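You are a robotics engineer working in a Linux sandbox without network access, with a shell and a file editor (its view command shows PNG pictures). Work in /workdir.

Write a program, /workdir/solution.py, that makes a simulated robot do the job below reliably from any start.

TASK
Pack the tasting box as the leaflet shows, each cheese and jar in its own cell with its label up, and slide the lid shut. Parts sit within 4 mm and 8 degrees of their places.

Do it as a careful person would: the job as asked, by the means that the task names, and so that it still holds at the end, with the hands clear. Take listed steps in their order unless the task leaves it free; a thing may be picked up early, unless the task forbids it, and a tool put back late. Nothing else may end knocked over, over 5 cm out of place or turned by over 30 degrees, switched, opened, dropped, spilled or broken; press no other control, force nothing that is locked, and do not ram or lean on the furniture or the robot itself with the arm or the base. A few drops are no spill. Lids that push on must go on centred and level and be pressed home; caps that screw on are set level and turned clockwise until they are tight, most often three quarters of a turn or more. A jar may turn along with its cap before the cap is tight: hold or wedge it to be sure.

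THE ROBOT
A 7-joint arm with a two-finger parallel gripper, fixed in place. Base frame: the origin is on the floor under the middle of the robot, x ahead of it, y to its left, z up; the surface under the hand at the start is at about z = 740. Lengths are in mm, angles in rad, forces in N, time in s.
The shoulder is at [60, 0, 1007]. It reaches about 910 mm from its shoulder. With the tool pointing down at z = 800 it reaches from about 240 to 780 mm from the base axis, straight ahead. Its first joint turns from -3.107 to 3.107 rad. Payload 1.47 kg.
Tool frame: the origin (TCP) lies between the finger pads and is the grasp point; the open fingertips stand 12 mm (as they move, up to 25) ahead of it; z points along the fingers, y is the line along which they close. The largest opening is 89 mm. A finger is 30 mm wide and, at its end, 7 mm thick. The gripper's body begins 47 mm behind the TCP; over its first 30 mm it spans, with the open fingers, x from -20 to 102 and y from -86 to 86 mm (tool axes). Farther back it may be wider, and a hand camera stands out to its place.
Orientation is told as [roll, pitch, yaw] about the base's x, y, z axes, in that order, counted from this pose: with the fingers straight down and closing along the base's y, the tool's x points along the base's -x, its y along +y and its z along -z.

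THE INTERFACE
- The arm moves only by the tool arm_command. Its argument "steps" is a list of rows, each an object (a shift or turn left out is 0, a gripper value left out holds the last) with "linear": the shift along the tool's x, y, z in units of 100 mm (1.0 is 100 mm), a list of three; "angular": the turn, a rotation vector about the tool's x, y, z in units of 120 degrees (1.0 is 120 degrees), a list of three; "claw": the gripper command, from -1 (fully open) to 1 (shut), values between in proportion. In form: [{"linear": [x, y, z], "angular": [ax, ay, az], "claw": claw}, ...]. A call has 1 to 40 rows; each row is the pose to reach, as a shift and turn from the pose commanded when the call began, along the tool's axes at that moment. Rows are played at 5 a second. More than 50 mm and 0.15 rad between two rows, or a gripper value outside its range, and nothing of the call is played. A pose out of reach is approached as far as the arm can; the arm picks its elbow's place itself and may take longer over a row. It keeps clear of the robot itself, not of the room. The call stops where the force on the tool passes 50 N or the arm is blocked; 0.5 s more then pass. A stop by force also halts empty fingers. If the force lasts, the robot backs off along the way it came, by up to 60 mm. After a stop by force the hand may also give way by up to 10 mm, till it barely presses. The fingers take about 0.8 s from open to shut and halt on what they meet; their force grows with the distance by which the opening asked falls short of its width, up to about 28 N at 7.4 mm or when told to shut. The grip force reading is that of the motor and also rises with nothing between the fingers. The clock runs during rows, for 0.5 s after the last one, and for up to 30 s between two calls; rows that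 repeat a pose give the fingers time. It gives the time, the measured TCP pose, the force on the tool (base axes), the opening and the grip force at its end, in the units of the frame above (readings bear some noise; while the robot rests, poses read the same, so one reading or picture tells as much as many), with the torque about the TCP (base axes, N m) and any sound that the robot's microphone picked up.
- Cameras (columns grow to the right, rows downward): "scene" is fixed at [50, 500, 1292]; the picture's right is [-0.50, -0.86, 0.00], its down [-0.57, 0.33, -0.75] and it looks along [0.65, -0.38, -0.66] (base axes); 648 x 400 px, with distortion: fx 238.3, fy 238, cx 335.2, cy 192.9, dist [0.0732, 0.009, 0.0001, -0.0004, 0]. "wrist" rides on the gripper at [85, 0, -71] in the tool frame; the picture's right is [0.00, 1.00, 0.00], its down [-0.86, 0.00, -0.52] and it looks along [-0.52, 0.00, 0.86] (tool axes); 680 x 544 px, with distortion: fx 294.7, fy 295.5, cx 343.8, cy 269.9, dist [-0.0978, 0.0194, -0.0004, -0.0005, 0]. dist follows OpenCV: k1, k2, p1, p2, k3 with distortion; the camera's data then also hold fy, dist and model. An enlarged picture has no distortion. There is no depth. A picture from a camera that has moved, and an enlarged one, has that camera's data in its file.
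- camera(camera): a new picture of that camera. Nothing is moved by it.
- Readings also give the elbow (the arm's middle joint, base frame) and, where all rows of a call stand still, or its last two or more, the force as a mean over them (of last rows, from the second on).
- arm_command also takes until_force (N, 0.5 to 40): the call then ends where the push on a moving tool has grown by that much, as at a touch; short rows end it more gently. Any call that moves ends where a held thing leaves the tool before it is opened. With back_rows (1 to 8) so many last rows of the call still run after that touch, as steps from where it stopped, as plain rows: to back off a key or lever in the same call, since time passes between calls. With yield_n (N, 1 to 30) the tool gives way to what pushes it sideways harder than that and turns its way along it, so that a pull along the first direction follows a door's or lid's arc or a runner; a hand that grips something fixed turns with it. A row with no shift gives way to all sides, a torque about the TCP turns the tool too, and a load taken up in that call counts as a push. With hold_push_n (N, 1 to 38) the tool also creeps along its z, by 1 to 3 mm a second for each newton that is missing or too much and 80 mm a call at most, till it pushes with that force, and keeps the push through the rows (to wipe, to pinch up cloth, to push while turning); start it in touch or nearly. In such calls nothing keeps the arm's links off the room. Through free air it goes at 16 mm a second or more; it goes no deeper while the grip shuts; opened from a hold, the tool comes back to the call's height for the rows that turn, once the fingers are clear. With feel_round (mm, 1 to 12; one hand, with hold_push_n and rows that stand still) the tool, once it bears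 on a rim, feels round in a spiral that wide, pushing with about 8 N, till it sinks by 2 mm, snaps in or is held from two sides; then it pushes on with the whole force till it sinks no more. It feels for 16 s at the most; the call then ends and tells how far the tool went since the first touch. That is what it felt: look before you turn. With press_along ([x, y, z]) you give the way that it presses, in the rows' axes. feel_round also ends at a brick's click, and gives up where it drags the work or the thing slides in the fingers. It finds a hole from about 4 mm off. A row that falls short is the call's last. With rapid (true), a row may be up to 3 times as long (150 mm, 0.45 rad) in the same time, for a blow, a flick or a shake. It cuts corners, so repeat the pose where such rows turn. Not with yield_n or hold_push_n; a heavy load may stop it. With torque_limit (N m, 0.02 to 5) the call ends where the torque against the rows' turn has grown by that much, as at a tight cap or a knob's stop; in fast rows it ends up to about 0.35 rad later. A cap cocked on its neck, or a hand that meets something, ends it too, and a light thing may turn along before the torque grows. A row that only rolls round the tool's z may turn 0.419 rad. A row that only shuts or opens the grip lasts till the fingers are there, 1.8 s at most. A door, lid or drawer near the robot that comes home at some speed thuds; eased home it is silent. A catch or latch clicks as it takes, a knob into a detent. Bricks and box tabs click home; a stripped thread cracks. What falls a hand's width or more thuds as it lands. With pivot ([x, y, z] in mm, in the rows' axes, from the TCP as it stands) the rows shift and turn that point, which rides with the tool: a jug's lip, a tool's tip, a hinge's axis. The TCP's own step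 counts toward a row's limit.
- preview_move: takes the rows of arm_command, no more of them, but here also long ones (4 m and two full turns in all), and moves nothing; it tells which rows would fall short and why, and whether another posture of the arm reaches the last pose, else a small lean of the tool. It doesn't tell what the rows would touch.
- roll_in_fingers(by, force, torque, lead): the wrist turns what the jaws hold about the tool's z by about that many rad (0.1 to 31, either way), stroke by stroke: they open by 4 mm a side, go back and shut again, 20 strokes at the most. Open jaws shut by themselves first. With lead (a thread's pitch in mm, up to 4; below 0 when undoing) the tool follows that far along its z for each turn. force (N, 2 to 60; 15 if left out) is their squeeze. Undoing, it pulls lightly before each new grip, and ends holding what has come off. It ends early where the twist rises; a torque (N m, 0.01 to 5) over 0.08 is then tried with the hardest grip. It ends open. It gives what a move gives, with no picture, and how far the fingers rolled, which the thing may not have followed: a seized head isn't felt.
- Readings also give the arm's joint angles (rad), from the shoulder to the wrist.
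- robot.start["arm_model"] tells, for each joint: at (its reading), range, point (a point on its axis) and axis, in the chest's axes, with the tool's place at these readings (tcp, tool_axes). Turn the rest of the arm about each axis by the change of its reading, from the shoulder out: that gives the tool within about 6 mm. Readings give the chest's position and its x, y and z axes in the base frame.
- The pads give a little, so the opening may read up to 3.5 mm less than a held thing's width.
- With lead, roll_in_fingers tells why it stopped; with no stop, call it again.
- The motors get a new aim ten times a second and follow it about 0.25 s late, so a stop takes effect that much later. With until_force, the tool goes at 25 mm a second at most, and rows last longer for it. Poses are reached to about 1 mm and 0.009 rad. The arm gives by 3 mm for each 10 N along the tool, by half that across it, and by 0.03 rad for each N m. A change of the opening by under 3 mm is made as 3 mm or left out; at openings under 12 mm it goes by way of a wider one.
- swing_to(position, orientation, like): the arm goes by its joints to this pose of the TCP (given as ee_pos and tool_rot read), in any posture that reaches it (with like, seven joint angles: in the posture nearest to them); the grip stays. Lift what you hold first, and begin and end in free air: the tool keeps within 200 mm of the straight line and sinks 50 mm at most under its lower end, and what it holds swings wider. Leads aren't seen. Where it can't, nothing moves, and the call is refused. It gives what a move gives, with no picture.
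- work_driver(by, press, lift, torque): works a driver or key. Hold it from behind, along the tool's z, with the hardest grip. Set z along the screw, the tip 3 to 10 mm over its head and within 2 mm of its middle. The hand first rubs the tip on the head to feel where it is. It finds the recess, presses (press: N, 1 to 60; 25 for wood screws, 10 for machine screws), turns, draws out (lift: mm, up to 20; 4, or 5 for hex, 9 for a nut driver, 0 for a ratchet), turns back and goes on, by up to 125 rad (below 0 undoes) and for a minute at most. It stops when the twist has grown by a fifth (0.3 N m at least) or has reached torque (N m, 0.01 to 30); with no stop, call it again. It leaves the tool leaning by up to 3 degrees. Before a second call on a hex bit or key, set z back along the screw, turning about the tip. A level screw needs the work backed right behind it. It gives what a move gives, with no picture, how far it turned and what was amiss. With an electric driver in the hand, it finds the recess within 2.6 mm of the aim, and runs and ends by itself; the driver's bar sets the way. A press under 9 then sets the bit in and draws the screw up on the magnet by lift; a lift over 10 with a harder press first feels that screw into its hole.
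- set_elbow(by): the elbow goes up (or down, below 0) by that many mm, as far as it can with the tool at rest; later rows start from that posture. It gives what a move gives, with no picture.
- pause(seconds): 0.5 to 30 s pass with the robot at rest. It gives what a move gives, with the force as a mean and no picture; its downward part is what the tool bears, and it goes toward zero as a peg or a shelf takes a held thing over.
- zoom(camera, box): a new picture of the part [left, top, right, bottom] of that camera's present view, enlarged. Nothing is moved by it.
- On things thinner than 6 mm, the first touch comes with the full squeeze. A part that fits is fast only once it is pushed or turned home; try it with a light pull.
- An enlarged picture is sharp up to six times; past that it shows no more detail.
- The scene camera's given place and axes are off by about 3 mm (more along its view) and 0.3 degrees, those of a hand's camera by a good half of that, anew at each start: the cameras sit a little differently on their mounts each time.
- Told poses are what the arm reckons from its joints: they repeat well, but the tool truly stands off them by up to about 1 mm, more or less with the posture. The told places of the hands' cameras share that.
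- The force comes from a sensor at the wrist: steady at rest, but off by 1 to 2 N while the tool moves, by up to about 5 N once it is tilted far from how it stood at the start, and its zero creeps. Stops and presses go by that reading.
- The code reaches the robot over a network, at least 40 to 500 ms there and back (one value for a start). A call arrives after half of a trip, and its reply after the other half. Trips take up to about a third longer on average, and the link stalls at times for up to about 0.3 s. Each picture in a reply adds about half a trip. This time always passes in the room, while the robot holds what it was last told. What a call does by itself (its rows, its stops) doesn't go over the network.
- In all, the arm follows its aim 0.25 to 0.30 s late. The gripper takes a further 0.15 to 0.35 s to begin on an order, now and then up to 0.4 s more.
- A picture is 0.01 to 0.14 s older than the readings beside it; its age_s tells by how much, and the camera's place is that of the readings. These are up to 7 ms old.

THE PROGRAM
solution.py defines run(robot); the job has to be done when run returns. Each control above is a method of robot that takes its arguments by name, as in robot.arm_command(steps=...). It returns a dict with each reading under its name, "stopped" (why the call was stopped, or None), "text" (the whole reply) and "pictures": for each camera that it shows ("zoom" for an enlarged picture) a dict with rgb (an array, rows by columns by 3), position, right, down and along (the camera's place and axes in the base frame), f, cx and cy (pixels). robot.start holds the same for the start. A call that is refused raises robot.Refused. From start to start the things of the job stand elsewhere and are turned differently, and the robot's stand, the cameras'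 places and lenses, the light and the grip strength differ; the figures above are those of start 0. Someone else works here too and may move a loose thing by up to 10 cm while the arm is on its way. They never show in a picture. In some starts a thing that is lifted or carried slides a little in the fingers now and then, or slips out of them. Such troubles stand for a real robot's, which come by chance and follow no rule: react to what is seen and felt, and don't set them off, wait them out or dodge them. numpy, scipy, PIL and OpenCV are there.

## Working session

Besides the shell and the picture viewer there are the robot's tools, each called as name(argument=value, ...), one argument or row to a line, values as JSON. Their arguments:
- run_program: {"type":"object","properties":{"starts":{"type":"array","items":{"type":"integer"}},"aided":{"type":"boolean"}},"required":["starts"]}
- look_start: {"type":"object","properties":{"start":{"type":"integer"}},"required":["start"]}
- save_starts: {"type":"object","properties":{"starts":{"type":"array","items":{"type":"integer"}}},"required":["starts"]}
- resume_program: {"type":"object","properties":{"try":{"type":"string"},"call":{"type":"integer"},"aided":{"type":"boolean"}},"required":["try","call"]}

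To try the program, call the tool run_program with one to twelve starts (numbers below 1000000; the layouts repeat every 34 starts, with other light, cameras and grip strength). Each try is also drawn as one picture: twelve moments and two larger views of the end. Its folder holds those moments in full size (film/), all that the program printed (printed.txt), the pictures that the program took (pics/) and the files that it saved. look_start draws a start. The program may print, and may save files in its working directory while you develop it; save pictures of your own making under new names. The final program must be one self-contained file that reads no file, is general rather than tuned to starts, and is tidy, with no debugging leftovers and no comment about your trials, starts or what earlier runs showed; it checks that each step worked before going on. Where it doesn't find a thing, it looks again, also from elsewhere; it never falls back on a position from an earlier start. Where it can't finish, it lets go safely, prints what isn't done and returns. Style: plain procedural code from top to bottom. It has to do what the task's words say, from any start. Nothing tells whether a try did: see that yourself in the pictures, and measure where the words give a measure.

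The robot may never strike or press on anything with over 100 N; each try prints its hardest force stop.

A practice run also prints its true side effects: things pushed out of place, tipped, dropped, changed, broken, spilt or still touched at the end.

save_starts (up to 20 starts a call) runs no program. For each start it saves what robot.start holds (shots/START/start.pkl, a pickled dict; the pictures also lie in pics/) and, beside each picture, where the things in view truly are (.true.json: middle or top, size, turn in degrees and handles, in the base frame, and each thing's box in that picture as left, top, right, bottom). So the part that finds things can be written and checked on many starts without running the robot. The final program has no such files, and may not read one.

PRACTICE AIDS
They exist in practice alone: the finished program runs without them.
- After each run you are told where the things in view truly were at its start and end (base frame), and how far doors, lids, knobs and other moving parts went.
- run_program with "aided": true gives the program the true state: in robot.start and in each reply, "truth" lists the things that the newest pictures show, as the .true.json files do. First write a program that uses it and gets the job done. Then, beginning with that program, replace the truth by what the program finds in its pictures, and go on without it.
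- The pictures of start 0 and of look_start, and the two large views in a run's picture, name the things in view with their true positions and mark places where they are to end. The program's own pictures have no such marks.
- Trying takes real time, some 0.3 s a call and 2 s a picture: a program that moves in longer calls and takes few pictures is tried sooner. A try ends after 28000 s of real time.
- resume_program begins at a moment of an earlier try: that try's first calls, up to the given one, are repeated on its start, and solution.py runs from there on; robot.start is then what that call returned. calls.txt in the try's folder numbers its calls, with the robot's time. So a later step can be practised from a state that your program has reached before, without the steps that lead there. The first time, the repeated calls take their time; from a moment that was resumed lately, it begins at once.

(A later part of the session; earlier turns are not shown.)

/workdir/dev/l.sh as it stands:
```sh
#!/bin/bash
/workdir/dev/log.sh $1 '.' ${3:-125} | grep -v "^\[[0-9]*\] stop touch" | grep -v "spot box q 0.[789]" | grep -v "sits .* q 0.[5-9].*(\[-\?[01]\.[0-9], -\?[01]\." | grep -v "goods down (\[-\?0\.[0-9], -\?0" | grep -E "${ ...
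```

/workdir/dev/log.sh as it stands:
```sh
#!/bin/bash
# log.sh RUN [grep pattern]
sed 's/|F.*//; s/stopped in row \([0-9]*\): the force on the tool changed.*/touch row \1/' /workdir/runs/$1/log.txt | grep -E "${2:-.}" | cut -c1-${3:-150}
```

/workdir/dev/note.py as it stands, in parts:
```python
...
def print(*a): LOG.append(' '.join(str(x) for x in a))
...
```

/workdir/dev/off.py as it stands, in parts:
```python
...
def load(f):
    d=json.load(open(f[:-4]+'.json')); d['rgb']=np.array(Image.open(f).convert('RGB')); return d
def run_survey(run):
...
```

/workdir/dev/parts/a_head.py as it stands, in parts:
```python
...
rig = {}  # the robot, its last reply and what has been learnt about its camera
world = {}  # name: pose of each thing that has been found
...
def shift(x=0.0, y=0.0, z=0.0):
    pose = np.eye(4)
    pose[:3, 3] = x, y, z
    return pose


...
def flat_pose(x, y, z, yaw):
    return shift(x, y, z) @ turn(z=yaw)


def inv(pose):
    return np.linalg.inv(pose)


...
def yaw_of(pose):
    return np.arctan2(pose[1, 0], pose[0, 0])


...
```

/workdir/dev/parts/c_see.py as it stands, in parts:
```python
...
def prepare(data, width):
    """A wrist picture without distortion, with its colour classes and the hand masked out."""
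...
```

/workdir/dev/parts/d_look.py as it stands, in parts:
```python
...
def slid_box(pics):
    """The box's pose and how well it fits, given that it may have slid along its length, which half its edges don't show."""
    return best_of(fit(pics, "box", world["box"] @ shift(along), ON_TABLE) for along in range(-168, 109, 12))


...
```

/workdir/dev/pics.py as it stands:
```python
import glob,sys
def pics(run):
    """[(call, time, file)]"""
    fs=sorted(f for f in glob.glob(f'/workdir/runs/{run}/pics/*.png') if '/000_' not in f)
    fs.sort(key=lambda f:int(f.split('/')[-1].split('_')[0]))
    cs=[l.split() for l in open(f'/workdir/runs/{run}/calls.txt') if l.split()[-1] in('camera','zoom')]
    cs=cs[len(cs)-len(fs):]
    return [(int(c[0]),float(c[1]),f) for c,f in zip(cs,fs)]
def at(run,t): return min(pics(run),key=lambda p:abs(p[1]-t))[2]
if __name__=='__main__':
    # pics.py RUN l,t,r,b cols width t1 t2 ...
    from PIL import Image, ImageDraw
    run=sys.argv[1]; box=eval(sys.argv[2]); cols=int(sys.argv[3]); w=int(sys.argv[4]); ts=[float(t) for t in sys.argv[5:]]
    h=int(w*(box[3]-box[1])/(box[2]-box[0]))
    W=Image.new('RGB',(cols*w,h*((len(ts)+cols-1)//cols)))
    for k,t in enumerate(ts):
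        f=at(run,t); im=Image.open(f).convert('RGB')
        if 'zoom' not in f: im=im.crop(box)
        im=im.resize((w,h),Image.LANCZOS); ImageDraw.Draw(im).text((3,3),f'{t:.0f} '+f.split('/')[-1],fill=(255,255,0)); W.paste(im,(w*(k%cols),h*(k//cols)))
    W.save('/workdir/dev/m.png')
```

run_program(
  starts=[34,33,41,43,47,48,50,52,63,36],
)

```text
start 34: the program ran to its end; ended at 725 s after 346 calls; force stops 0; side effects: none; picture: runs/049_start34/film.png
truly, at the start (base frame, mm): open tasting box middle [465.0, 102.0, 773.0], turned -167.0 degrees; cross divider middle [491.0, 323.0, 761.0], turned -101.0 degrees; cross divider middle [480.0, 264.0, 761.0], turned -101.0 degrees; baby chilli cheese middle [400.0, 516.0, 760.0], turned 21.0 degrees; mini fig jam jar middle [303.0, 162.0, 762.0], turned -14.0 degrees; baby nettle cheese middle [293.0, 36.0, 760.0], turned 125.0 degrees; baby young cheese middle [288.0, 364.0, 760.0], turned -113.0 degrees; mini mustard jar middle [543.0, 440.0, 762.0], turned -76.0 degrees; baby old cheese middle [352.0, 240.0, 760.0], turned -173.0 degrees; sliding box lid middle [455.0, -87.0, 749.0], turned 172.0 degrees; divider block middle [485.0, 293.0, 748.0], turned -101.0 degrees; leaflet middle [745.0, 131.0, 873.0], turned -87.0 degrees
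truly, at the end (base frame, mm): open tasting box middle [465.0, 101.0, 773.0], turned 154.0 degrees; sliding box lid middle [461.0, 103.0, 803.0], turned 154.0 degrees; divider block middle [485.0, 293.0, 748.0], turned -101.0 degrees; leaflet middle [745.0, 131.0, 873.0], turned -87.0 degrees; lid rest middle [300.0, -190.0, 747.0], turned -90.0 degrees
[292] LOST fig jar ([303.1, 161.3, 774.0], [0.12, 0.39, 0.24]) 
done packing [0.4, -0.1, 1.1, 0.8, 0.7, 1.6, 1.2, 0.3]
The box is packed and shut.

start 33: the program ran to its end; ended at 639 s after 295 calls; force stops 0; side effects: none; picture: runs/049_start33/film.png
truly, at the start (base frame, mm): open tasting box middle [483.0, 256.0, 773.0], turned -90.0 degrees; cross divider middle [579.0, 506.0, 761.0], turned -98.0 degrees; cross divider middle [571.0, 447.0, 761.0], turned -98.0 degrees; baby chilli cheese middle [289.0, 626.0, 760.0], turned -147.0 degrees; mini fig jam jar middle [338.0, 400.0, 762.0], turned -106.0 degrees; baby nettle cheese middle [341.0, 178.0, 760.0], turned -6.0 degrees; baby young cheese middle [429.0, 493.0, 760.0], turned 10.0 degrees; mini mustard jar middle [586.0, 597.0, 762.0], turned 53.0 degrees; baby old cheese middle [401.0, 590.0, 760.0], turned -46.0 degrees; sliding box lid middle [434.0, -51.0, 763.0], turned -33.0 degrees; lid rest middle [439.0, -141.0, 747.0], turned -61.0 degrees
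truly, at the end (base frame, mm): open tasting box middle [485.0, 259.0, 773.0], turned -89.0 degrees; sliding box lid middle [484.0, 256.0, 803.0], turned -89.0 degrees; leaflet middle [778.0, 264.0, 873.0], turned -84.0 degrees; divider block middle [575.0, 477.0, 748.0], turned -98.0 degrees
done packing [-0.2, -0.1, 1.3, 1.1, 1.6, 1.0, 0.6, 1.3]
The box is packed and shut.

start 41: the program ran to its end; ended at 6895 s after 3310 calls; force stops 0; side effects: none; picture: runs/049_start41/film.png
truly, at the start (base frame, mm): open tasting box middle [634.0, 88.0, 773.0], turned -108.0 degrees; cross divider middle [525.0, 376.0, 761.0], turned -87.0 degrees; cross divider middle [528.0, 316.0, 761.0], turned -87.0 degrees; baby chilli cheese middle [441.0, 516.0, 760.0], turned 56.0 degrees; mini fig jam jar middle [480.0, 142.0, 762.0], turned 113.0 degrees; baby nettle cheese middle [411.0, 309.0, 760.0], turned -67.0 degrees; baby young cheese middle [679.0, 477.0, 760.0], turned 132.0 degrees; mini mustard jar middle [480.0, 645.0, 762.0], turned 98.0 degrees; baby old cheese middle [412.0, 18.0, 760.0], turned 134.0 degrees; sliding box lid middle [617.0, -170.0, 759.0], turned -178.0 degrees; lid rest middle [539.0, -199.0, 747.0], turned -83.0 degrees
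truly, at the end (base frame, mm): open tasting box middle [688.0, 177.0, 773.0], turned 179.0 degrees; sliding box lid middle [683.0, 177.0, 803.0], turned 179.0 degrees; divider block middle [527.0, 344.0, 748.0], turned -88.0 degrees; lid rest middle [539.0, -199.0, 747.0], turned -83.0 degrees
done packing [-0.0, -0.0, 0.6, 0.7, 1.0, 0.7, 1.7, 0.2]
[711] LOST lid ([602.5, 63.2, 919.0], [-0.11, 0.0, 60.78]) 
[3354] LOST lid ([631.3, 42.2, 905.5], [-23.33, -5.64, 58.99]) 
Stopped: the lid doesn't slide shut.
Not done: the lid is not shut.

start 43: the program ran to its end; ended at 488 s after 274 calls; force stops 0; side effects: none; picture: runs/049_start43/film.png
truly, at the start (base frame, mm): open tasting box middle [419.0, 147.0, 773.0], turned 79.0 degrees; cross divider middle [549.0, 438.0, 761.0], turned -65.0 degrees; cross divider middle [574.0, 383.0, 761.0], turned -65.0 degrees; baby chilli cheese middle [283.0, 248.0, 760.0], turned -15.0 degrees; mini fig jam jar middle [267.0, 510.0, 762.0], turned -102.0 degrees; baby nettle cheese middle [569.0, 196.0, 760.0], turned -139.0 degrees; baby young cheese middle [411.0, 582.0, 760.0], turned -148.0 degrees; mini mustard jar middle [394.0, 399.0, 762.0], turned 29.0 degrees; baby old cheese middle [313.0, 378.0, 760.0], turned 18.0 degrees; sliding box lid middle [345.0, -163.0, 759.0], turned 156.0 degrees; lid rest middle [361.0, -64.0, 747.0], turned -115.0 degrees; leaflet middle [757.0, 143.0, 873.0], turned -93.0 degrees
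truly, at the end (base frame, mm): open tasting box middle [419.0, 147.0, 773.0], turned 79.0 degrees; sliding box lid middle [420.0, 151.0, 803.0], turned 79.0 degrees; lid rest middle [361.0, -64.0, 747.0], turned -115.0 degrees; leaflet middle [757.0, 143.0, 873.0], turned -93.0 degrees; divider block middle [562.0, 410.0, 748.0], turned -65.0 degrees
done packing [-0.0, -0.6, 0.9, 2.0, 0.2, 0.6, 1.2, 0.5]
The box is packed and shut.

start 47: the program ran to its end; ended at 600 s after 332 calls; force stops 0; side effects: none; picture: runs/049_start47/film.png
truly, at the start (base frame, mm): open tasting box middle [493.0, 152.0, 773.0], turned -104.0 degrees; cross divider middle [608.0, 391.0, 761.0], turned -98.0 degrees; cross divider middle [600.0, 332.0, 761.0], turned -98.0 degrees; baby chilli cheese middle [525.0, 592.0, 760.0], turned -116.0 degrees; mini fig jam jar middle [656.0, 501.0, 762.0], turned 115.0 degrees; baby nettle cheese middle [375.0, 543.0, 760.0], turned -153.0 degrees; baby young cheese middle [425.0, 333.0, 760.0], turned -76.0 degrees; mini mustard jar middle [506.0, 482.0, 762.0], turned 113.0 degrees; baby old cheese middle [343.0, 281.0, 760.0], turned -68.0 degrees; sliding box lid middle [451.0, -138.0, 764.0], turned 17.0 degrees; divider block middle [604.0, 361.0, 748.0], turned -98.0 degrees
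truly, at the end (base frame, mm): open tasting box middle [495.0, 155.0, 773.0], turned -104.0 degrees; sliding box lid middle [494.0, 151.0, 803.0], turned -104.0 degrees; divider block middle [604.0, 361.0, 748.0], turned -98.0 degrees; leaflet middle [830.0, 229.0, 873.0], turned -100.0 degrees; lid rest middle [408.0, -138.0, 747.0], turned -82.0 degrees
done packing [-0.3, 0.1, 1.0, 1.4, 1.1, 1.5, 2.0, 1.3]
The box is packed and shut.

start 48: the program ran to its end; ended at 2495 s after 1398 calls; force stops 0; side effects: none; picture: runs/049_start48/film.png
truly, at the start (base frame, mm): open tasting box middle [558.0, 108.0, 773.0], turned -89.0 degrees; cross divider middle [641.0, 357.0, 761.0], turned -84.0 degrees; cross divider middle [647.0, 298.0, 761.0], turned -84.0 degrees; baby chilli cheese middle [490.0, 298.0, 760.0], turned 177.0 degrees; mini fig jam jar middle [703.0, 178.0, 762.0], turned 75.0 degrees; baby nettle cheese middle [636.0, 450.0, 760.0], turned -145.0 degrees; baby young cheese middle [403.0, 87.0, 760.0], turned 146.0 degrees; mini mustard jar middle [425.0, 200.0, 762.0], turned 115.0 degrees; baby old cheese middle [395.0, 303.0, 760.0], turned -87.0 degrees; sliding box lid middle [582.0, -117.0, 749.0], turned 94.0 degrees; divider block middle [644.0, 327.0, 748.0], turned -84.0 degrees; lid rest middle [450.0, -190.0, 747.0], turned -90.0 degrees
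truly, at the end (base frame, mm): open tasting box middle [559.0, 108.0, 773.0], turned -89.0 degrees; cross divider middle [374.0, -46.0, 755.0], turned -90.0 degrees; cross divider middle [559.0, 78.0, 760.0], turned -89.0 degrees; baby chilli cheese middle [490.0, 298.0, 760.0], turned 177.0 degrees; mini fig jam jar middle [703.0, 178.0, 762.0], turned 75.0 degrees; baby nettle cheese middle [636.0, 450.0, 760.0], turned -145.0 degrees; baby young cheese middle [403.0, 87.0, 760.0], turned 146.0 degrees; mini mustard jar middle [425.0, 200.0, 762.0], turned 115.0 degrees; baby old cheese middle [395.0, 303.0, 760.0], turned -87.0 degrees; sliding box lid middle [582.0, -117.0, 749.0], turned 94.0 degrees
Stopped: the second divider doesn't stay in its place.
Not done: the second divider is not in its place; the chilli cheese is not in its place; the nettle cheese is

start 50: the program ran to its end; ended at 625 s after 306 calls; force stops 0; side effects: none; picture: runs/049_start50/film.png
truly, at the start (base frame, mm): open tasting box middle [471.0, 263.0, 773.0], turned -90.0 degrees; cross divider middle [586.0, 526.0, 761.0], turned -89.0 degrees; cross divider middle [587.0, 466.0, 761.0], turned -89.0 degrees; baby chilli cheese middle [311.0, 638.0, 760.0], turned 116.0 degrees; mini fig jam jar middle [639.0, 392.0, 762.0], turned -171.0 degrees; baby nettle cheese middle [397.0, 656.0, 760.0], turned -106.0 degrees; baby young cheese middle [302.0, 301.0, 760.0], turned 73.0 degrees; mini mustard jar middle [341.0, 535.0, 762.0], turned -50.0 degrees; baby old cheese middle [356.0, 449.0, 760.0], turned 174.0 degrees; sliding box lid middle [463.0, 36.0, 758.0], turned -35.0 degrees; divider block middle [586.0, 496.0, 748.0], turned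 -89.0 degrees; leaflet middle [794.0, 364.0, 873.0], turned -93.0 degrees; lid rest middle [329.0, -12.0, 747.0], turned -110.0 degrees
truly, at the end (base frame, mm): open tasting box middle [472.0, 264.0, 773.0], turned -90.0 degrees; sliding box lid middle [472.0, 261.0, 803.0], turned -90.0 degrees; divider block middle [586.0, 496.0, 748.0], turned -89.0 degrees; leaflet middle [794.0, 364.0, 873.0], turned -93.0 degrees; lid rest middle [329.0, -12.0, 747.0], turned -110.0 degrees
done packing [0.4, 0.2, 0.5, 1.5, 0.7, 1.6, 1.0, 1.1]
The box is packed and shut.

start 52: the program ran to its end; ended at 580 s after 282 calls; force stops 0; side effects: none; picture: runs/049_start52/film.png
truly, at the start (base frame, mm): open tasting box middle [473.0, 126.0, 773.0], turned 95.0 degrees; cross divider middle [537.0, 424.0, 761.0], turned -99.0 degrees; cross divider middle [528.0, 365.0, 761.0], turned -99.0 degrees; baby chilli cheese middle [322.0, 383.0, 760.0], turned -78.0 degrees; mini fig jam jar middle [345.0, 72.0, 762.0], turned 44.0 degrees; baby nettle cheese middle [417.0, 575.0, 760.0], turned 15.0 degrees; baby young cheese middle [312.0, 299.0, 760.0], turned 11.0 degrees; mini mustard jar middle [291.0, 530.0, 762.0], turned -95.0 degrees; baby old cheese middle [536.0, 286.0, 760.0], turned -93.0 degrees; sliding box lid middle [464.0, -145.0, 758.0], turned -63.0 degrees; divider block middle [533.0, 395.0, 748.0], turned -99.0 degrees
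truly, at the end (base frame, mm): open tasting box middle [475.0, 125.0, 773.0], turned 95.0 degrees; sliding box lid middle [475.0, 128.0, 803.0], turned 95.0 degrees; leaflet middle [746.0, 76.0, 873.0], turned -92.0 degrees; divider block middle [533.0, 395.0, 748.0], turned -99.0 degrees; lid rest middle [360.0, -134.0, 747.0], turned -113.0 degrees
done packing [0.5, 0.0, 1.2, 1.4, 0.4, 0.2, 1.0, 0.8]
The box is packed and shut.

start 63: the program ran to its end; ended at 790 s after 390 calls; force stops 0; side effects: none; picture: runs/049_start63/film.png
truly, at the start (base frame, mm): open tasting box middle [470.0, 145.0, 773.0], turned -79.0 degrees; cross divider middle [531.0, 422.0, 761.0], turned -97.0 degrees; cross divider middle [524.0, 363.0, 761.0], turned -97.0 degrees; baby chilli cheese middle [399.0, 457.0, 760.0], turned 82.0 degrees; mini fig jam jar middle [531.0, 536.0, 762.0], turned 56.0 degrees; baby nettle cheese middle [288.0, 412.0, 760.0], turned -34.0 degrees; baby young cheese middle [297.0, 181.0, 760.0], turned 104.0 degrees; mini mustard jar middle [423.0, 544.0, 762.0], turned -111.0 degrees; baby old cheese middle [353.0, 316.0, 760.0], turned -1.0 degrees; sliding box lid middle [422.0, -107.0, 758.0], turned -16.0 degrees; lid rest middle [386.0, -212.0, 747.0], turned -83.0 degrees; leaflet middle [750.0, 77.0, 873.0], turned -93.0 degrees
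truly, at the end (base frame, mm): open tasting box middle [471.0, 148.0, 773.0], turned -79.0 degrees; sliding box lid middle [472.0, 144.0, 803.0], turned -79.0 degrees; leaflet middle [750.0, 77.0, 873.0], turned -93.0 degrees; divider block middle [527.0, 393.0, 748.0], turned -97.0 degrees; lid rest middle [386.0, -212.0, 747.0], turned -83.0 degrees
done packing [-0.4, -0.3, 1.4, 1.2, 0.9, 0.9, 0.6, 0.4]
The box is packed and shut.

start 36: the program ran to its end; ended at 757 s after 393 calls; force stops 0; side effects: none; picture: runs/049_start36/film.png
truly, at the start (base frame, mm): open tasting box middle [661.0, 157.0, 773.0], turned 69.0 degrees; cross divider middle [635.0, 473.0, 761.0], turned -89.0 degrees; cross divider middle [636.0, 413.0, 761.0], turned -89.0 degrees; baby chilli cheese middle [459.0, 661.0, 760.0], turned -148.0 degrees; mini fig jam jar middle [492.0, 210.0, 762.0], turned 70.0 degrees; baby nettle cheese middle [661.0, 560.0, 760.0], turned 2.0 degrees; baby young cheese middle [512.0, 376.0, 760.0], turned -114.0 degrees; mini mustard jar middle [486.0, 541.0, 762.0], turned 0.0 degrees; baby old cheese middle [422.0, 303.0, 760.0], turned -31.0 degrees; sliding box lid middle [625.0, -217.0, 760.0], turned -130.0 degrees; divider block middle [636.0, 443.0, 748.0], turned -89.0 degrees
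truly, at the end (base frame, mm): open tasting box middle [563.0, 192.0, 773.0], turned 79.0 degrees; cross divider middle [569.0, 223.0, 760.0], turned -101.0 degrees; cross divider middle [557.0, 161.0, 760.0], turned -101.0 degrees; baby chilli cheese middle [518.0, 136.0, 765.0], turned -171.0 degrees; mini fig jam jar middle [530.0, 199.0, 767.0], turned 35.0 degrees; baby nettle cheese middle [541.0, 264.0, 765.0], turned -75.0 degrees; baby young cheese middle [584.0, 124.0, 765.0], turned 147.0 degrees; mini mustard jar middle [595.0, 185.0, 767.0], turned -65.0 degrees; baby old cheese middle [611.0, 247.0, 765.0], turned -36.0 degrees; sliding box lid middle [694.0, 152.0, 749.0], turned 78.0 degrees; divider block middle [636.0, 442.0, 748.0], turned -89.0 degrees; leaflet middle [909.0, 154.0, 873.0], turned -80.0 degrees; lid rest middle [575.0, -138.0, 747.0], turned -67.0 degrees
[353] LOST fig jar ([493.4, 209.3, 780.4], [0.15, -0.06, -0.06]) 
done packing [-0.2, -0.6, 0.6, 1.0, 0.4, 1.5, 1.8, 0.9]
[699] LOST lid ([558.7, 167.3, 835.7], [0.01, 0.4, 89.93]) 
Stopped: the box can't be brought to where there is room to work.
Not done: the lid is not shut.
```

```bash
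cd /workdir
dev/l.sh 049_start48 . 120 | sed -n 1,75p
```

```text
[66] spot box q 1.00 moved 2.8 ([559.8, 109.3, 740.1], [-0.0, 0.0, -88.74]) 
[75] calibrated [0.2, 0.8, 1.5] rms 0.26 n 4  
[75] take first divider [682.44, 0.46, 786.56, -0.3, -0.0, -0.0]  
[82] spot first divider q 1.00 moved 3.6 ([646.4, 298.7, 746.0], [-0.0, 0.0, 96.28]) 
[91] between first divider q 0.72 ([-0.2, -4.0, -0.0], [-0.0, -0.0, 0.25]) 
[118] divider down ([0.2, 0.5, -0.3], [-0.12, 0.06, -179.97]) 
[122] sits first divider q 1.00 ([-0.1, -0.0, 0.0], [-0.0, -0.0, 179.71]) 
[122] take second divider [701.2, 0.54, 786.56, -0.44, -0.0, -0.0]  
[128] spot second divider q 0.63 moved 3.4 ([686.7, 363.6, 746.0], [-0.0, 0.0, 96.5]) 
[136] between second divider q 0.28 ([-0.1, -0.0, -0.0], [0.0, -0.0, 0.45]) 
[136] missed second divider  
[140] take second divider [704.44, 0.54, 786.56, -0.42, -0.0, -0.0]  
[153] between second divider q 0.30 ([-0.3, -0.0, -0.0], [0.0, -0.0, 0.3]) 
[239] set down ([0.7, 1.2, 0.8], [-0.0, 0.23, -0.09]) 
[244] take second divider [385.74, -0.12, 780.57, 0.12, 0.0, 0.0]  
[248] spot second divider q 0.66 moved 3.8 ([417.5, -44.8, 740.0], [0.0, 0.0, 89.99]) 
[257] between second divider q 0.23 ([0.6, 0.0, -0.0], [0.0, -0.0, -1.9]) 
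[257] missed second divider  
[260] take second divider [382.09, -0.12, 780.57, 0.12, -0.0, 0.0]  
[270] between second divider q 0.23 ([-1.0, -0.0, -0.0], [0.0, 0.0, 2.48]) 
[270] missed second divider  
[274] take second divider [382.1, -0.12, 780.57, 0.12, -0.0, 0.0]  
[287] between second divider q 0.23 ([0.8, 0.0, -0.0], [0.0, -0.0, -1.91]) 
[287] missed second divider  
[290] take second divider [382.12, -0.12, 780.57, 0.12, -0.0, 0.0]  
[302] between second divider q 0.27 ([0.6, 0.0, -0.0], [0.0, -0.0, -2.0]) 
[302] missed second divider  
[305] take second divider [382.09, -0.12, 780.57, 0.12, -0.0, 0.0]  
[318] between second divider q 0.27 ([-0.8, -0.0, -0.0], [0.0, 0.0, 1.87]) 
[318] missed second divider  
[321] take second divider [382.09, -0.12, 780.57, 0.12, -0.0, 0.0]  
[330] between second divider q 0.27 ([0.6, 0.0, -0.0], [0.0, -0.0, -1.7]) 
[330] missed second divider  
[333] take second divider [382.07, -0.12, 780.57, 0.12, -0.0, 0.0]  
[346] between second divider q 0.23 ([0.7, 0.0, -0.0], [0.0, -0.0, -1.99]) 
[346] missed second divider  
[349] take second divider [382.09, -0.12, 780.57, 0.12, -0.0, 0.0]  
[362] between second divider q 0.23 ([1.4, -0.1, -0.0], [0.0, -0.0, -3.06]) 
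[362] missed second divider  
[365] take second divider [382.08, -0.12, 780.57, 0.12, -0.0, 0.0]  
[379] between second divider q 0.27 ([1.4, -0.0, -0.0], [0.0, -0.0, -2.92]) 
[379] missed second divider  
[382] take second divider [382.1, -0.12, 780.57, 0.12, -0.0, 0.0]  
[395] between second divider q 0.23 ([0.7, 0.0, -0.0], [0.0, -0.0, -1.52]) 
[395] missed second divider  
[415] found second divider 0.25 ([372.7, -38.3, 746.0], [-0.0, 0.0, 94.97]) 
[415] take second divider [382.13, -0.12, 780.57, 0.12, -0.0, 0.0]  
[434] between second divider q 0.27 ([-1.0, -0.0, -0.0], [0.0, 0.0, 2.51]) 
[434] missed second divider  
[437] take second divider [382.12, -0.12, 780.57, 0.12, -0.0, 0.0]  
[446] between second divider q 0.27 ([-1.0, 0.0, -0.0], [0.0, 0.0, 2.42]) 
[446] missed second divider  
[449] take second divider [382.11, -0.12, 780.57, 0.12, -0.0, 0.0]  
[462] between second divider q 0.27 ([-0.5, 0.0, -0.0], [0.0, 0.0, 1.52]) 
[462] missed second divider  
[465] take second divider [382.13, -0.12, 780.57, 0.12, -0.0, 0.0]  
[476] between second divider q 0.23 ([0.7, 0.0, -0.0], [0.0, -0.0, -2.16]) 
[476] missed second divider  
[479] take second divider [382.09, -0.12, 780.57, 0.12, -0.0, 0.0]  
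[492] between second divider q 0.25 ([1.3, -0.0, -0.0], [0.0, -0.0, -2.64]) 
[492] missed second divider  
[495] take second divider [382.12, -0.12, 780.57, 0.12, -0.0, 0.0]  
[504] between second divider q 0.20 ([-0.2, -0.0, -0.0], [0.0, 0.0, 1.16]) 
[504] missed second divider  
[507] take second divider [382.11, -0.12, 780.57, 0.12, -0.0, 0.0]  
[517] between second divider q 0.23 ([1.5, -0.1, -0.0], [0.0, -0.0, -3.07]) 
[517] missed second divider  
[520] take second divider [382.1, -0.12, 780.57, 0.12, -0.0, 0.0]  
[533] between second divider q 0.23 ([1.6, -0.1, -0.0], [0.0, -0.0, -3.51]) 
[533] missed second divider  
[536] take second divider [382.09, -0.12, 780.57, 0.12, -0.0, 0.0]  
[547] between second divider q 0.27 ([1.1, -0.0, -0.0], [0.0, -0.0, -2.78]) 
[547] missed second divider  
[550] take second divider [382.1, -0.12, 780.57, 0.12, -0.0, 0.0]  
[563] between second divider q 0.23 ([1.4, 0.0, -0.0], [0.0, -0.0, -2.6]) 
```

```bash
cd /workdir; dev/l.sh 049_start36 . 130 | sed -n '/done packing/,$p'
```

```text
done packing [-0.2, -0.6, 0.6, 1.0, 0.4, 1.5, 1.8, 0.9]
[603] drag ([-59.2, 41.2, -0.0], [-0.01, -0.0, 20.0]) 
[603] take box [569.29, 0.32, 815.0, -2.27, -0.0, 0.0]  
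[629] take lid [582.57, -0.51, 780.44, -0.18, 0.05, -0.03]  
[660] spot box q 0.19 moved 4.2 ([600.6, 111.1, 740.0], [-0.0, 0.0, 83.73]) 
[699] stop stopped in row 8: the held thing left the tool; the commanded pose is now the measured one  
[699] LOST lid ([558.7, 167.3, 835.7], [0.01, 0.4, 89.93]) 
[717] nearby lid q 0.70 ([694.7, 151.3, 739.7], [-0.4, 0.24, 78.33]) 
Stopped: the box can't be brought to where there is room to work.
Not done: the lid is not shut.
```

```bash
cd /workdir; python3 dev/pics.py 049_start48 0,0,680,544 3 600 82 91 128 136 248 257
```

```text
(no output)
```

View /workdir/dev/m.png

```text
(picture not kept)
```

```bash
cd /workdir; dev/l.sh 049_start41 . 125 | sed -n '/done packing/,$p' | grep -v "^\[[0-9]*\] stop" | head -60
```

```text
done packing [-0.0, -0.0, 0.6, 0.7, 1.0, 0.7, 1.7, 0.2]
[531] take lid [498.74, -0.35, 787.05, -1.19, -0.01, 0.02]  
[565] laid ([0.3, 1.6, -0.3], [0.16, -0.0, -0.02]) 
[569] take lid [572.31, 0.05, 837.21, -0.16, -0.0, -0.0]  
[593] nose slid [-0.7, -0.1, 0.6] ([99.2, -6.7, 81.7], [-0.69, -0.4, 4.85]) 
[612] entry push -0.35 held down 0.168  
[615] entry box q 0.45 ([3.1, 4.1, -0.0], [0.0, -0.0, -3.53]) 
[622] stroke 6 push -0.60  
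[626] stroke -26 push -0.38  
[630] stroke -57 push -0.25  
[633] stroke -89 push -0.32  
[642] pushed along q 0.69 ([-19.9, 4.6, -0.0], [-0.0, -0.0, -2.44]) 
[646] lid q 0.99 ([20.3, 0.1, 54.0], [-0.0, 0.0, 0.71]) 
[646] take lid [548.39, 0.01, 825.21, -0.36, -0.0, -0.0]  
[651] spot lid q 0.62 moved 7.5 ([645.1, 84.8, 793.7], [0.0, 0.0, -110.58]) 
[653] spot lid q 0.48 moved 0.0 ([645.2, 84.8, 793.7], [0.0, 0.0, -110.52]) 
[662] between lid q 0.56 ([-0.5, 5.0, -0.0], [0.0, 0.0, -0.14]) 
[662] missed lid  
[665] take lid [554.49, 0.01, 825.21, -0.36, 0.0, -0.0]  
[669] spot lid q 0.59 moved 0.9 ([646.0, 84.5, 793.7], [0.0, 0.0, -110.57]) 
[672] spot lid q 0.47 moved 0.1 ([646.0, 84.5, 793.7], [0.0, 0.0, -110.48]) 
[681] between lid q 0.52 ([-0.4, 4.5, -0.0], [-0.0, 0.0, -0.16]) 
[711] LOST lid ([602.5, 63.2, 919.0], [-0.11, 0.0, 60.78]) 
[734] nearby lid q 0.41 ([711.8, 118.3, 786.4], [-10.37, -3.01, -177.82]) 
[750] found lid 0.00  
[771] found lid 0.00  
[794] found lid 0.00  
[823] nearby lid q 0.42 ([712.2, 119.2, 787.1], [-10.55, -2.33, -178.0]) 
[823] take lid [577.8, 0.2, 825.11, -1.74, -0.01, 0.04]  
[828] spot lid q 0.65 moved 4.5 ([712.9, 123.7, 787.3], [-3.82, -0.46, -177.54]) 
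[830] spot lid q 0.41 moved 33.1 ([708.9, 126.0, 754.6], [-5.13, -10.91, -176.8]) 
[850] nearby lid q 0.52 ([714.2, 123.7, 794.6], [0.47, 0.34, -177.56]) 
[850] take lid [579.21, 0.21, 825.56, 1.4, -0.01, -0.0]  
[856] spot lid q 0.49 moved 7.2 ([713.4, 120.6, 788.2], [2.44, 0.13, -177.49]) 
[858] spot lid q 0.46 moved 5.2 ([713.3, 124.5, 791.6], [6.83, 0.21, -177.38]) 
[868] between lid q 0.39 ([-0.6, -6.8, 2.7], [-6.43, 0.94, -0.14]) 
[868] missed lid  
[871] take lid [578.72, 0.21, 824.28, 1.4, -0.02, -0.0]  
[875] spot lid q 0.55 moved 4.6 ([713.4, 128.3, 794.2], [12.26, 0.24, -177.4]) 
[877] spot lid q 0.53 moved 3.7 ([713.5, 125.4, 791.9], [8.14, 0.27, -177.35]) 
[887] between lid q 0.34 ([-0.6, -7.1, 1.6], [-9.83, 1.51, -0.11]) 
[887] missed lid  
[890] take lid [578.8, 0.21, 825.99, 1.41, 0.06, -0.01]  
[894] spot lid q 0.53 moved 5.5 ([713.6, 128.9, 796.1], [13.17, 0.61, -177.29]) 
[896] spot lid q 0.43 moved 5.8 ([713.5, 125.1, 791.7], [7.73, 0.14, -177.54]) 
[917] nearby lid q 0.42 ([712.4, 126.4, 808.8], [-7.18, 2.09, -176.78]) 
[942] found lid 0.00  
[961] found lid 0.00  
[984] found lid 0.00  
[1013] nearby lid q 0.45 ([712.6, 126.2, 811.0], [-9.45, 1.82, -176.94]) 
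[1013] take lid [577.04, 0.21, 842.69, -1.73, -0.04, -0.03]  
[1018] spot lid q 0.58 moved 8.1 ([712.8, 124.2, 818.8], [-6.68, 0.08, -177.57]) 
[1021] spot lid q 0.57 moved 7.2 ([713.6, 124.4, 811.6], [-9.23, 3.4, -177.67]) 
[1029] between lid q 0.70 ([-1.1, 5.6, -6.9], [4.69, 3.19, -0.09]) 
[1029] missed lid  
[1032] take lid [576.91, 0.21, 840.86, -1.74, -0.05, -0.05]  
[1036] spot lid q 0.61 moved 7.5 ([712.2, 124.4, 819.0], [-5.61, -0.12, -177.49]) 
[1038] spot lid q 0.56 moved 5.3 ([712.4, 124.8, 813.7], [-3.2, 0.17, -177.49]) 
[1047] between lid q 0.71 ([-2.2, 1.3, -15.8], [0.35, 8.98, 0.04]) 
[1047] missed lid  
```

```bash
cd /workdir; python3 dev/pics.py 049_start41 0,0,680,544 3 600 569 585 593 615 642 646; grep -E "^\[(1[5-9][0-9]|2[0-3][0-9])\]" runs/049_start48/log.txt | cut -c1-150; grep -E "^\[(56|57|58|59|60|61|62|63|64)[0-9]\]" runs/049_start41/log.txt | cut -c1-190
```

```text
[153] between second divider q 0.30 ([-0.3, -0.0, -0.0], [0.0, -0.0, 0.3]) |F -0.3 -0.2 0.4 T 0.03 -0.05 0.0 w 20.0 0.1  
[170] stop stopped in row 4: the force on the tool changed by as much as was asked; the commanded pose now lies on the row's line, as far along as the
[179] stop stopped in row 4: the force on the tool changed by as much as was asked; the commanded pose now lies on the row's line, as far along as the
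[191] stop stopped in row 4: the force on the tool changed by as much as was asked; the commanded pose now lies on the row's line, as far along as the
[204] stop stopped in row 4: the force on the tool changed by as much as was asked; the commanded pose now lies on the row's line, as far along as the
[216] stop stopped in row 5: the force on the tool changed by as much as was asked; the commanded pose now lies on the row's line, as far along as the
[228] stop stopped in row 5: the force on the tool changed by as much as was asked; the commanded pose now lies on the row's line, as far along as the
[239] stop stopped in row 7: the force on the tool changed by as much as was asked; the commanded pose now lies on the row's line, as far along as the
[239] set down ([0.7, 1.2, 0.8], [-0.0, 0.23, -0.09]) |F -0.8 -0.1 1.3 T 0.03 -0.11 0.0 w 4.0 25.4 stopped in row 7: the force on the tool changed by 
[565] stop stopped in row 9: the force on the tool changed by as much as was asked; the commanded pose now lies on the row's line, as far along as the tool got  |F 0.4 0.5 0.4 T -0.12 0.01 0
[565] laid ([0.3, 1.6, -0.3], [0.16, -0.0, -0.02]) |F 0.4 0.5 0.4 T -0.12 0.01 0.01 w 15.9 28.0 stopped in row 9: the force on the tool changed by as much a 
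[569] take lid [572.31, 0.05, 837.21, -0.16, -0.0, -0.0]  |F 0.2 0.4 0.1 T -0.06 0.05 -0.01 w 25.9 0.0  
[593] nose slid [-0.7, -0.1, 0.6] ([99.2, -6.7, 81.7], [-0.69, -0.4, 4.85]) |F 0.3 0.3 -0.4 T -0.09 0.06 0.0 w 15.9 27.6  
[612] entry push -0.35 held down 0.168  |F 0.9 -0.8 -1.3 T -0.23 0.02 -0.11 w 16.5 28.0  
[615] entry box q 0.45 ([3.1, 4.1, -0.0], [0.0, -0.0, -3.53]) |F 0.7 -1.5 -0.1 T -0.03 -0.02 -0.24 w 15.9 27.7  
[622] stroke 6 push -0.60  |F 0.0 0.5 0.1 T -0.09 0.01 0.0 w 21.9 0.1  
[626] stroke -26 push -0.38  |F 0.2 0.2 0.3 T -0.04 0.04 0.01 w 21.9 0.0  
[630] stroke -57 push -0.25  |F 0.1 0.1 -0.3 T -0.02 0.02 0.01 w 21.9 0.0  
[633] stroke -89 push -0.32  |F 0.3 0.1 0.4 T -0.03 0.04 0.0 w 21.9 0.1  
[642] pushed along q 0.69 ([-19.9, 4.6, -0.0], [-0.0, -0.0, -2.44]) |F 0.4 0.1 0.5 T -0.02 0.07 0.0 w 32.1 0.0  
[646] lid q 0.99 ([20.3, 0.1, 54.0], [-0.0, 0.0, 0.71]) |F 0.0 0.3 0.1 T -0.06 0.01 0.01 w 32.1 0.0  
[646] take lid [548.39, 0.01, 825.21, -0.36, -0.0, -0.0]  |F 0.0 0.3 0.1 T -0.06 0.01 0.01 w 32.1 0.0  
```

View /workdir/dev/m.png

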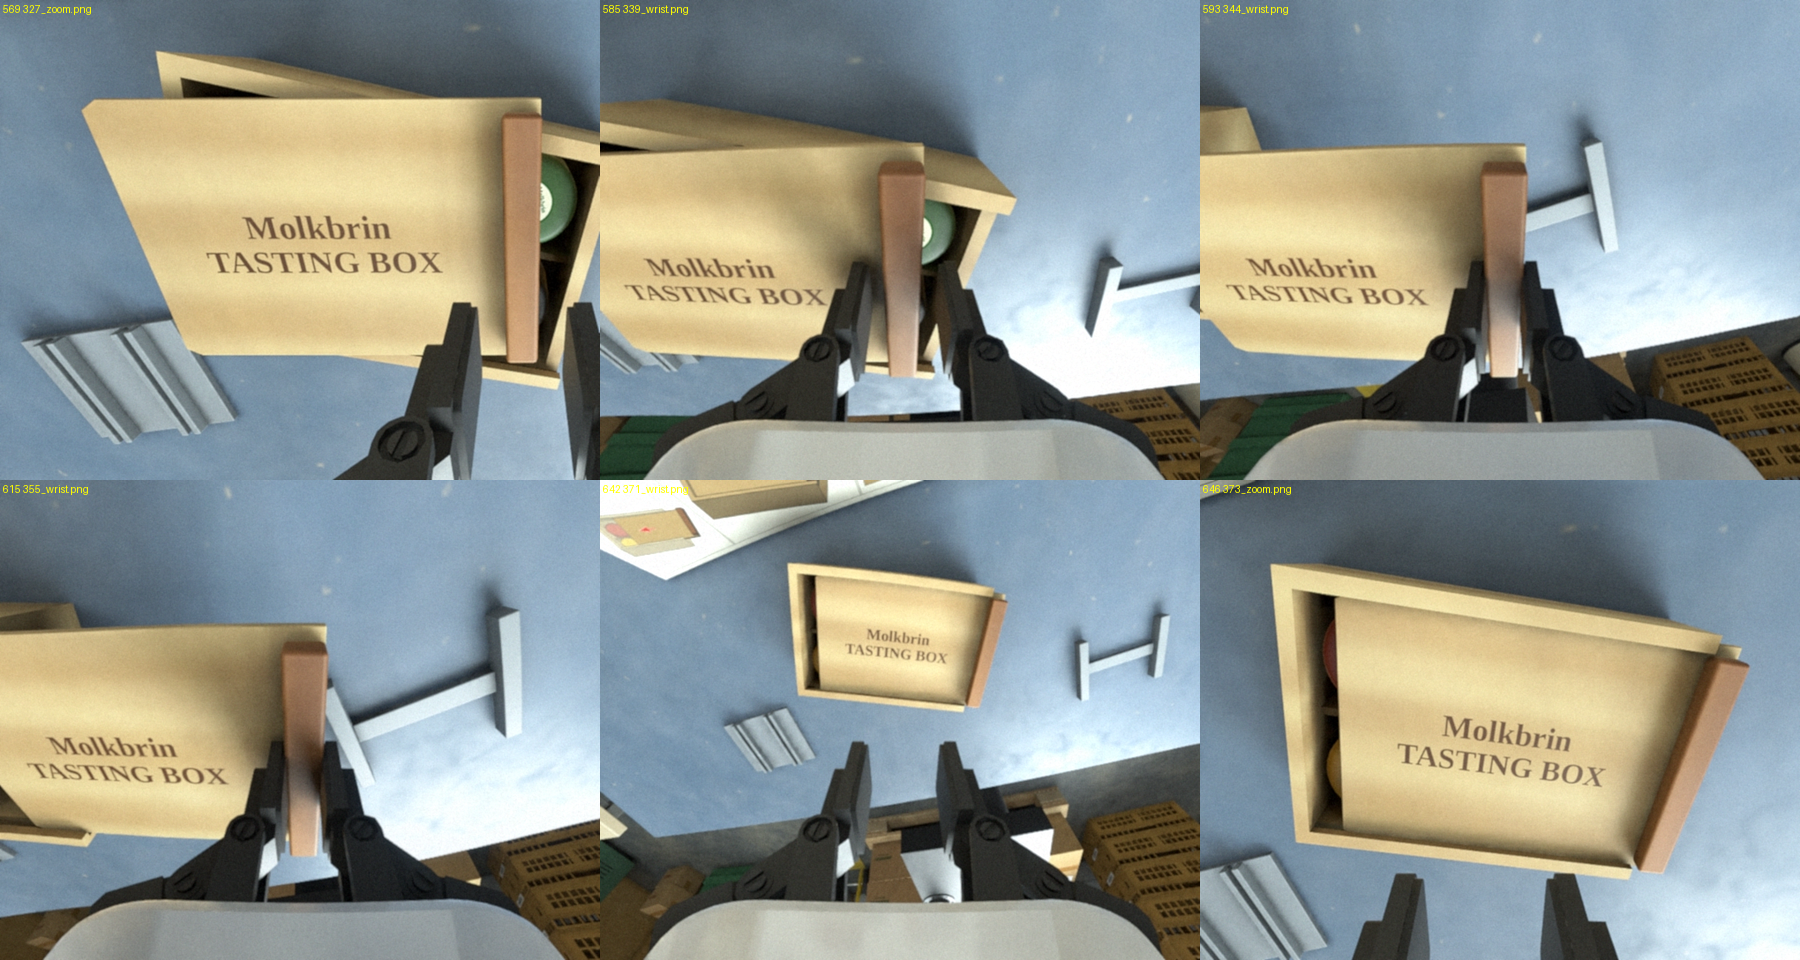

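```bash
cd /workdir; for r in runs/049_*; do echo -n "$(basename $r): "; grep -E "nose slid|entry|pushed along" $r/log.txt | head -4 | sed 's/^\[[0-9]*\] //; s/w 1[56].*//; s/w 3.*//; s/nose slid \[.*\] (\[.*\], \(\[.*\]\)).*/\1/' | tr -s ' \n' ' ' | cut -c1-260; echo; done; cat > dev/t3.py <<'EOF'
exec(open('dev/off.py').read())
def note(*a): print(*[x if isinstance(x,str) else x[:3,3].round(1) for x in a])
sys.path.insert(0,'dev'); import pics as P
run='049_start41'
sv=run_survey(run); rig['mount error']=shift(-0.2,0.3,0.6)
world['box']=flat_pose(634,88,740,np.radians(-108))
for c,t,f in P.pics(run):
    if 525<t<650:
        pic=prepare(load(f),16 if 'wrist' in f else 26); p,q=slid_box([pic]); o=inv(world['box'])@p
        print(round(t),f[-13:],round(q,2),o[:2,3].round(1),round(np.degrees(yaw_of(o)),2))
EOF
python3 dev/t3.py
```

```text
049_start33: [-0.29, -0.28, 5.07] entry push 0.50 held down 0.148 |F 0.4 0.6 -2.5 T -0.28 0.12 0.0 entry box q 0.90 ([0.0, -0.4, 0.0], [0.0, -0.0, -0.21]) |F -0.2 0.7 -0.7 T -0.07 0.0 0.01 pushed along q 0.70 ([-1.1, 0.5, 0.0], [0.0, 0.0, 0.05]) |F 0.0 0.2 -0.3 T -0.01 -0.

049_start34: [-0.57, -0.11, 4.96] [-0.8, -0.29, 4.94] entry push -0.09 held down 0.264 |F -0.7 0.0 -2.4 T 0.15 0.23 0.03 entry box q 0.97 ([0.1, 0.1, -0.0], [-0.0, 0.0, 0.05]) |F -0.2 -0.2 -0.2 T 0.04 -0.03 0.0 

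049_start36: 
049_start41: [-0.69, -0.4, 4.85] entry push -0.35 held down 0.168 |F 0.9 -0.8 -1.3 T -0.23 0.02 -0.11 entry box q 0.45 ([3.1, 4.1, -0.0], [0.0, -0.0, -3.53]) |F 0.7 -1.5 -0.1 T -0.03 -0.02 -0.24 pushed along q 0.69 ([-19.9, 4.6, -0.0], [-0.0, -0.0, -2.44]) |F 0.4 0.1 0.5 T

049_start43: [-0.57, -0.4, 5.16] entry push 0.06 held down 0.288 |F 0.1 0.2 -2.3 T 0.28 -0.14 0.0 entry box q 0.93 ([-0.0, 0.3, 0.0], [-0.0, -0.0, 0.06]) |F 0.4 0.4 -0.4 T -0.04 0.05 0.01 pushed along q 0.66 ([-0.7, 0.1, 0.0], [0.0, 0.0, 0.15]) |F 0.3 0.2 0.1 T -0.03 0.04 

049_start47: [-0.58, -0.12, 5.23] entry push 0.27 held down 0.179 |F -0.8 0.4 -1.6 T -0.23 0.01 0.03 entry box q 0.90 ([-0.3, 0.4, -0.0], [0.0, 0.0, -0.14]) |F -0.5 0.5 -0.3 T -0.02 -0.04 0.0 pushed along q 0.70 ([-1.4, -0.1, -0.0], [-0.0, 0.0, -0.08]) |F -0.7 0.3 0.0 T -0

049_start48: 
049_start50: [-0.4, -0.29, 5.19] entry push 0.20 held down 0.130 |F -0.8 0.3 -1.6 T -0.28 -0.03 0.03 entry box q 0.90 ([-0.6, -0.6, -0.0], [0.0, -0.0, -0.14]) |F -0.7 0.6 -0.6 T -0.09 -0.1 -0.02 pushed along q 0.69 ([-1.6, 0.4, -0.0], [-0.0, 0.0, 0.07]) |F -0.8 0.2 -0.2 T 

049_start52: [-0.52, -0.52, 4.99] entry push 0.09 held down 0.137 |F 0.0 0.2 -1.9 T 0.19 -0.02 0.02 entry box q 0.93 ([-0.0, 0.0, 0.0], [-0.0, -0.0, 0.12]) |F -0.2 0.2 -1.0 T 0.03 -0.02 -0.01 pushed along q 0.68 ([-1.0, 0.6, -0.0], [0.0, 0.0, 0.16]) |F -0.4 0.1 -0.4 T 0.0 

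049_start63: [-0.52, -0.53, 5.06] entry push 0.33 held down 0.195 |F 0.0 -1.2 -2.4 T -0.12 -0.04 -0.09 entry box q 0.94 ([-0.1, 1.1, -0.0], [0.0, -0.0, -0.28]) |F -0.7 -0.7 -0.6 T 0.15 -0.09 0.02 pushed along q 0.72 ([-2.0, -0.5, 0.0], [0.0, 0.0, -0.29]) |F -0.3 -0.9 -0.5 

527 /301_zoom.png 0.95 [-1.5  0.7] -0.24
529 /303_zoom.png 0.96 [-1.2  0.4] -0.25
531 /305_zoom.png 0.96 [-1.4  0.5] -0.24
539 /309_zoom.png 0.8 [0.8 0. ] -0.21
542 /311_zoom.png 0.0 [-168.    0.] -0.0
550 318_wrist.png 0.0 [-168.    0.] -0.0
561 322_wrist.png 0.43 [-1.6  0.3] -0.21
570 /327_zoom.png 0.4 [-2.   0.7] -0.16
574 /330_zoom.png 0.5 [-1.6  0.7] -0.1
577 /333_zoom.png 0.45 [-1.7  0.4] -0.14
585 339_wrist.png 0.45 [-2.   0.4] -0.21
587 341_wrist.png 0.47 [-2.   0.3] -0.2
593 344_wrist.png 0.25 [-2.5  3.4] -1.95
615 355_wrist.png 0.32 [-19.7   7.6] -4.64
642 371_wrist.png 0.71 [-21.6   5.7] -2.65
646 /373_zoom.png 0.74 [-21.2   5.7] -2.65
```

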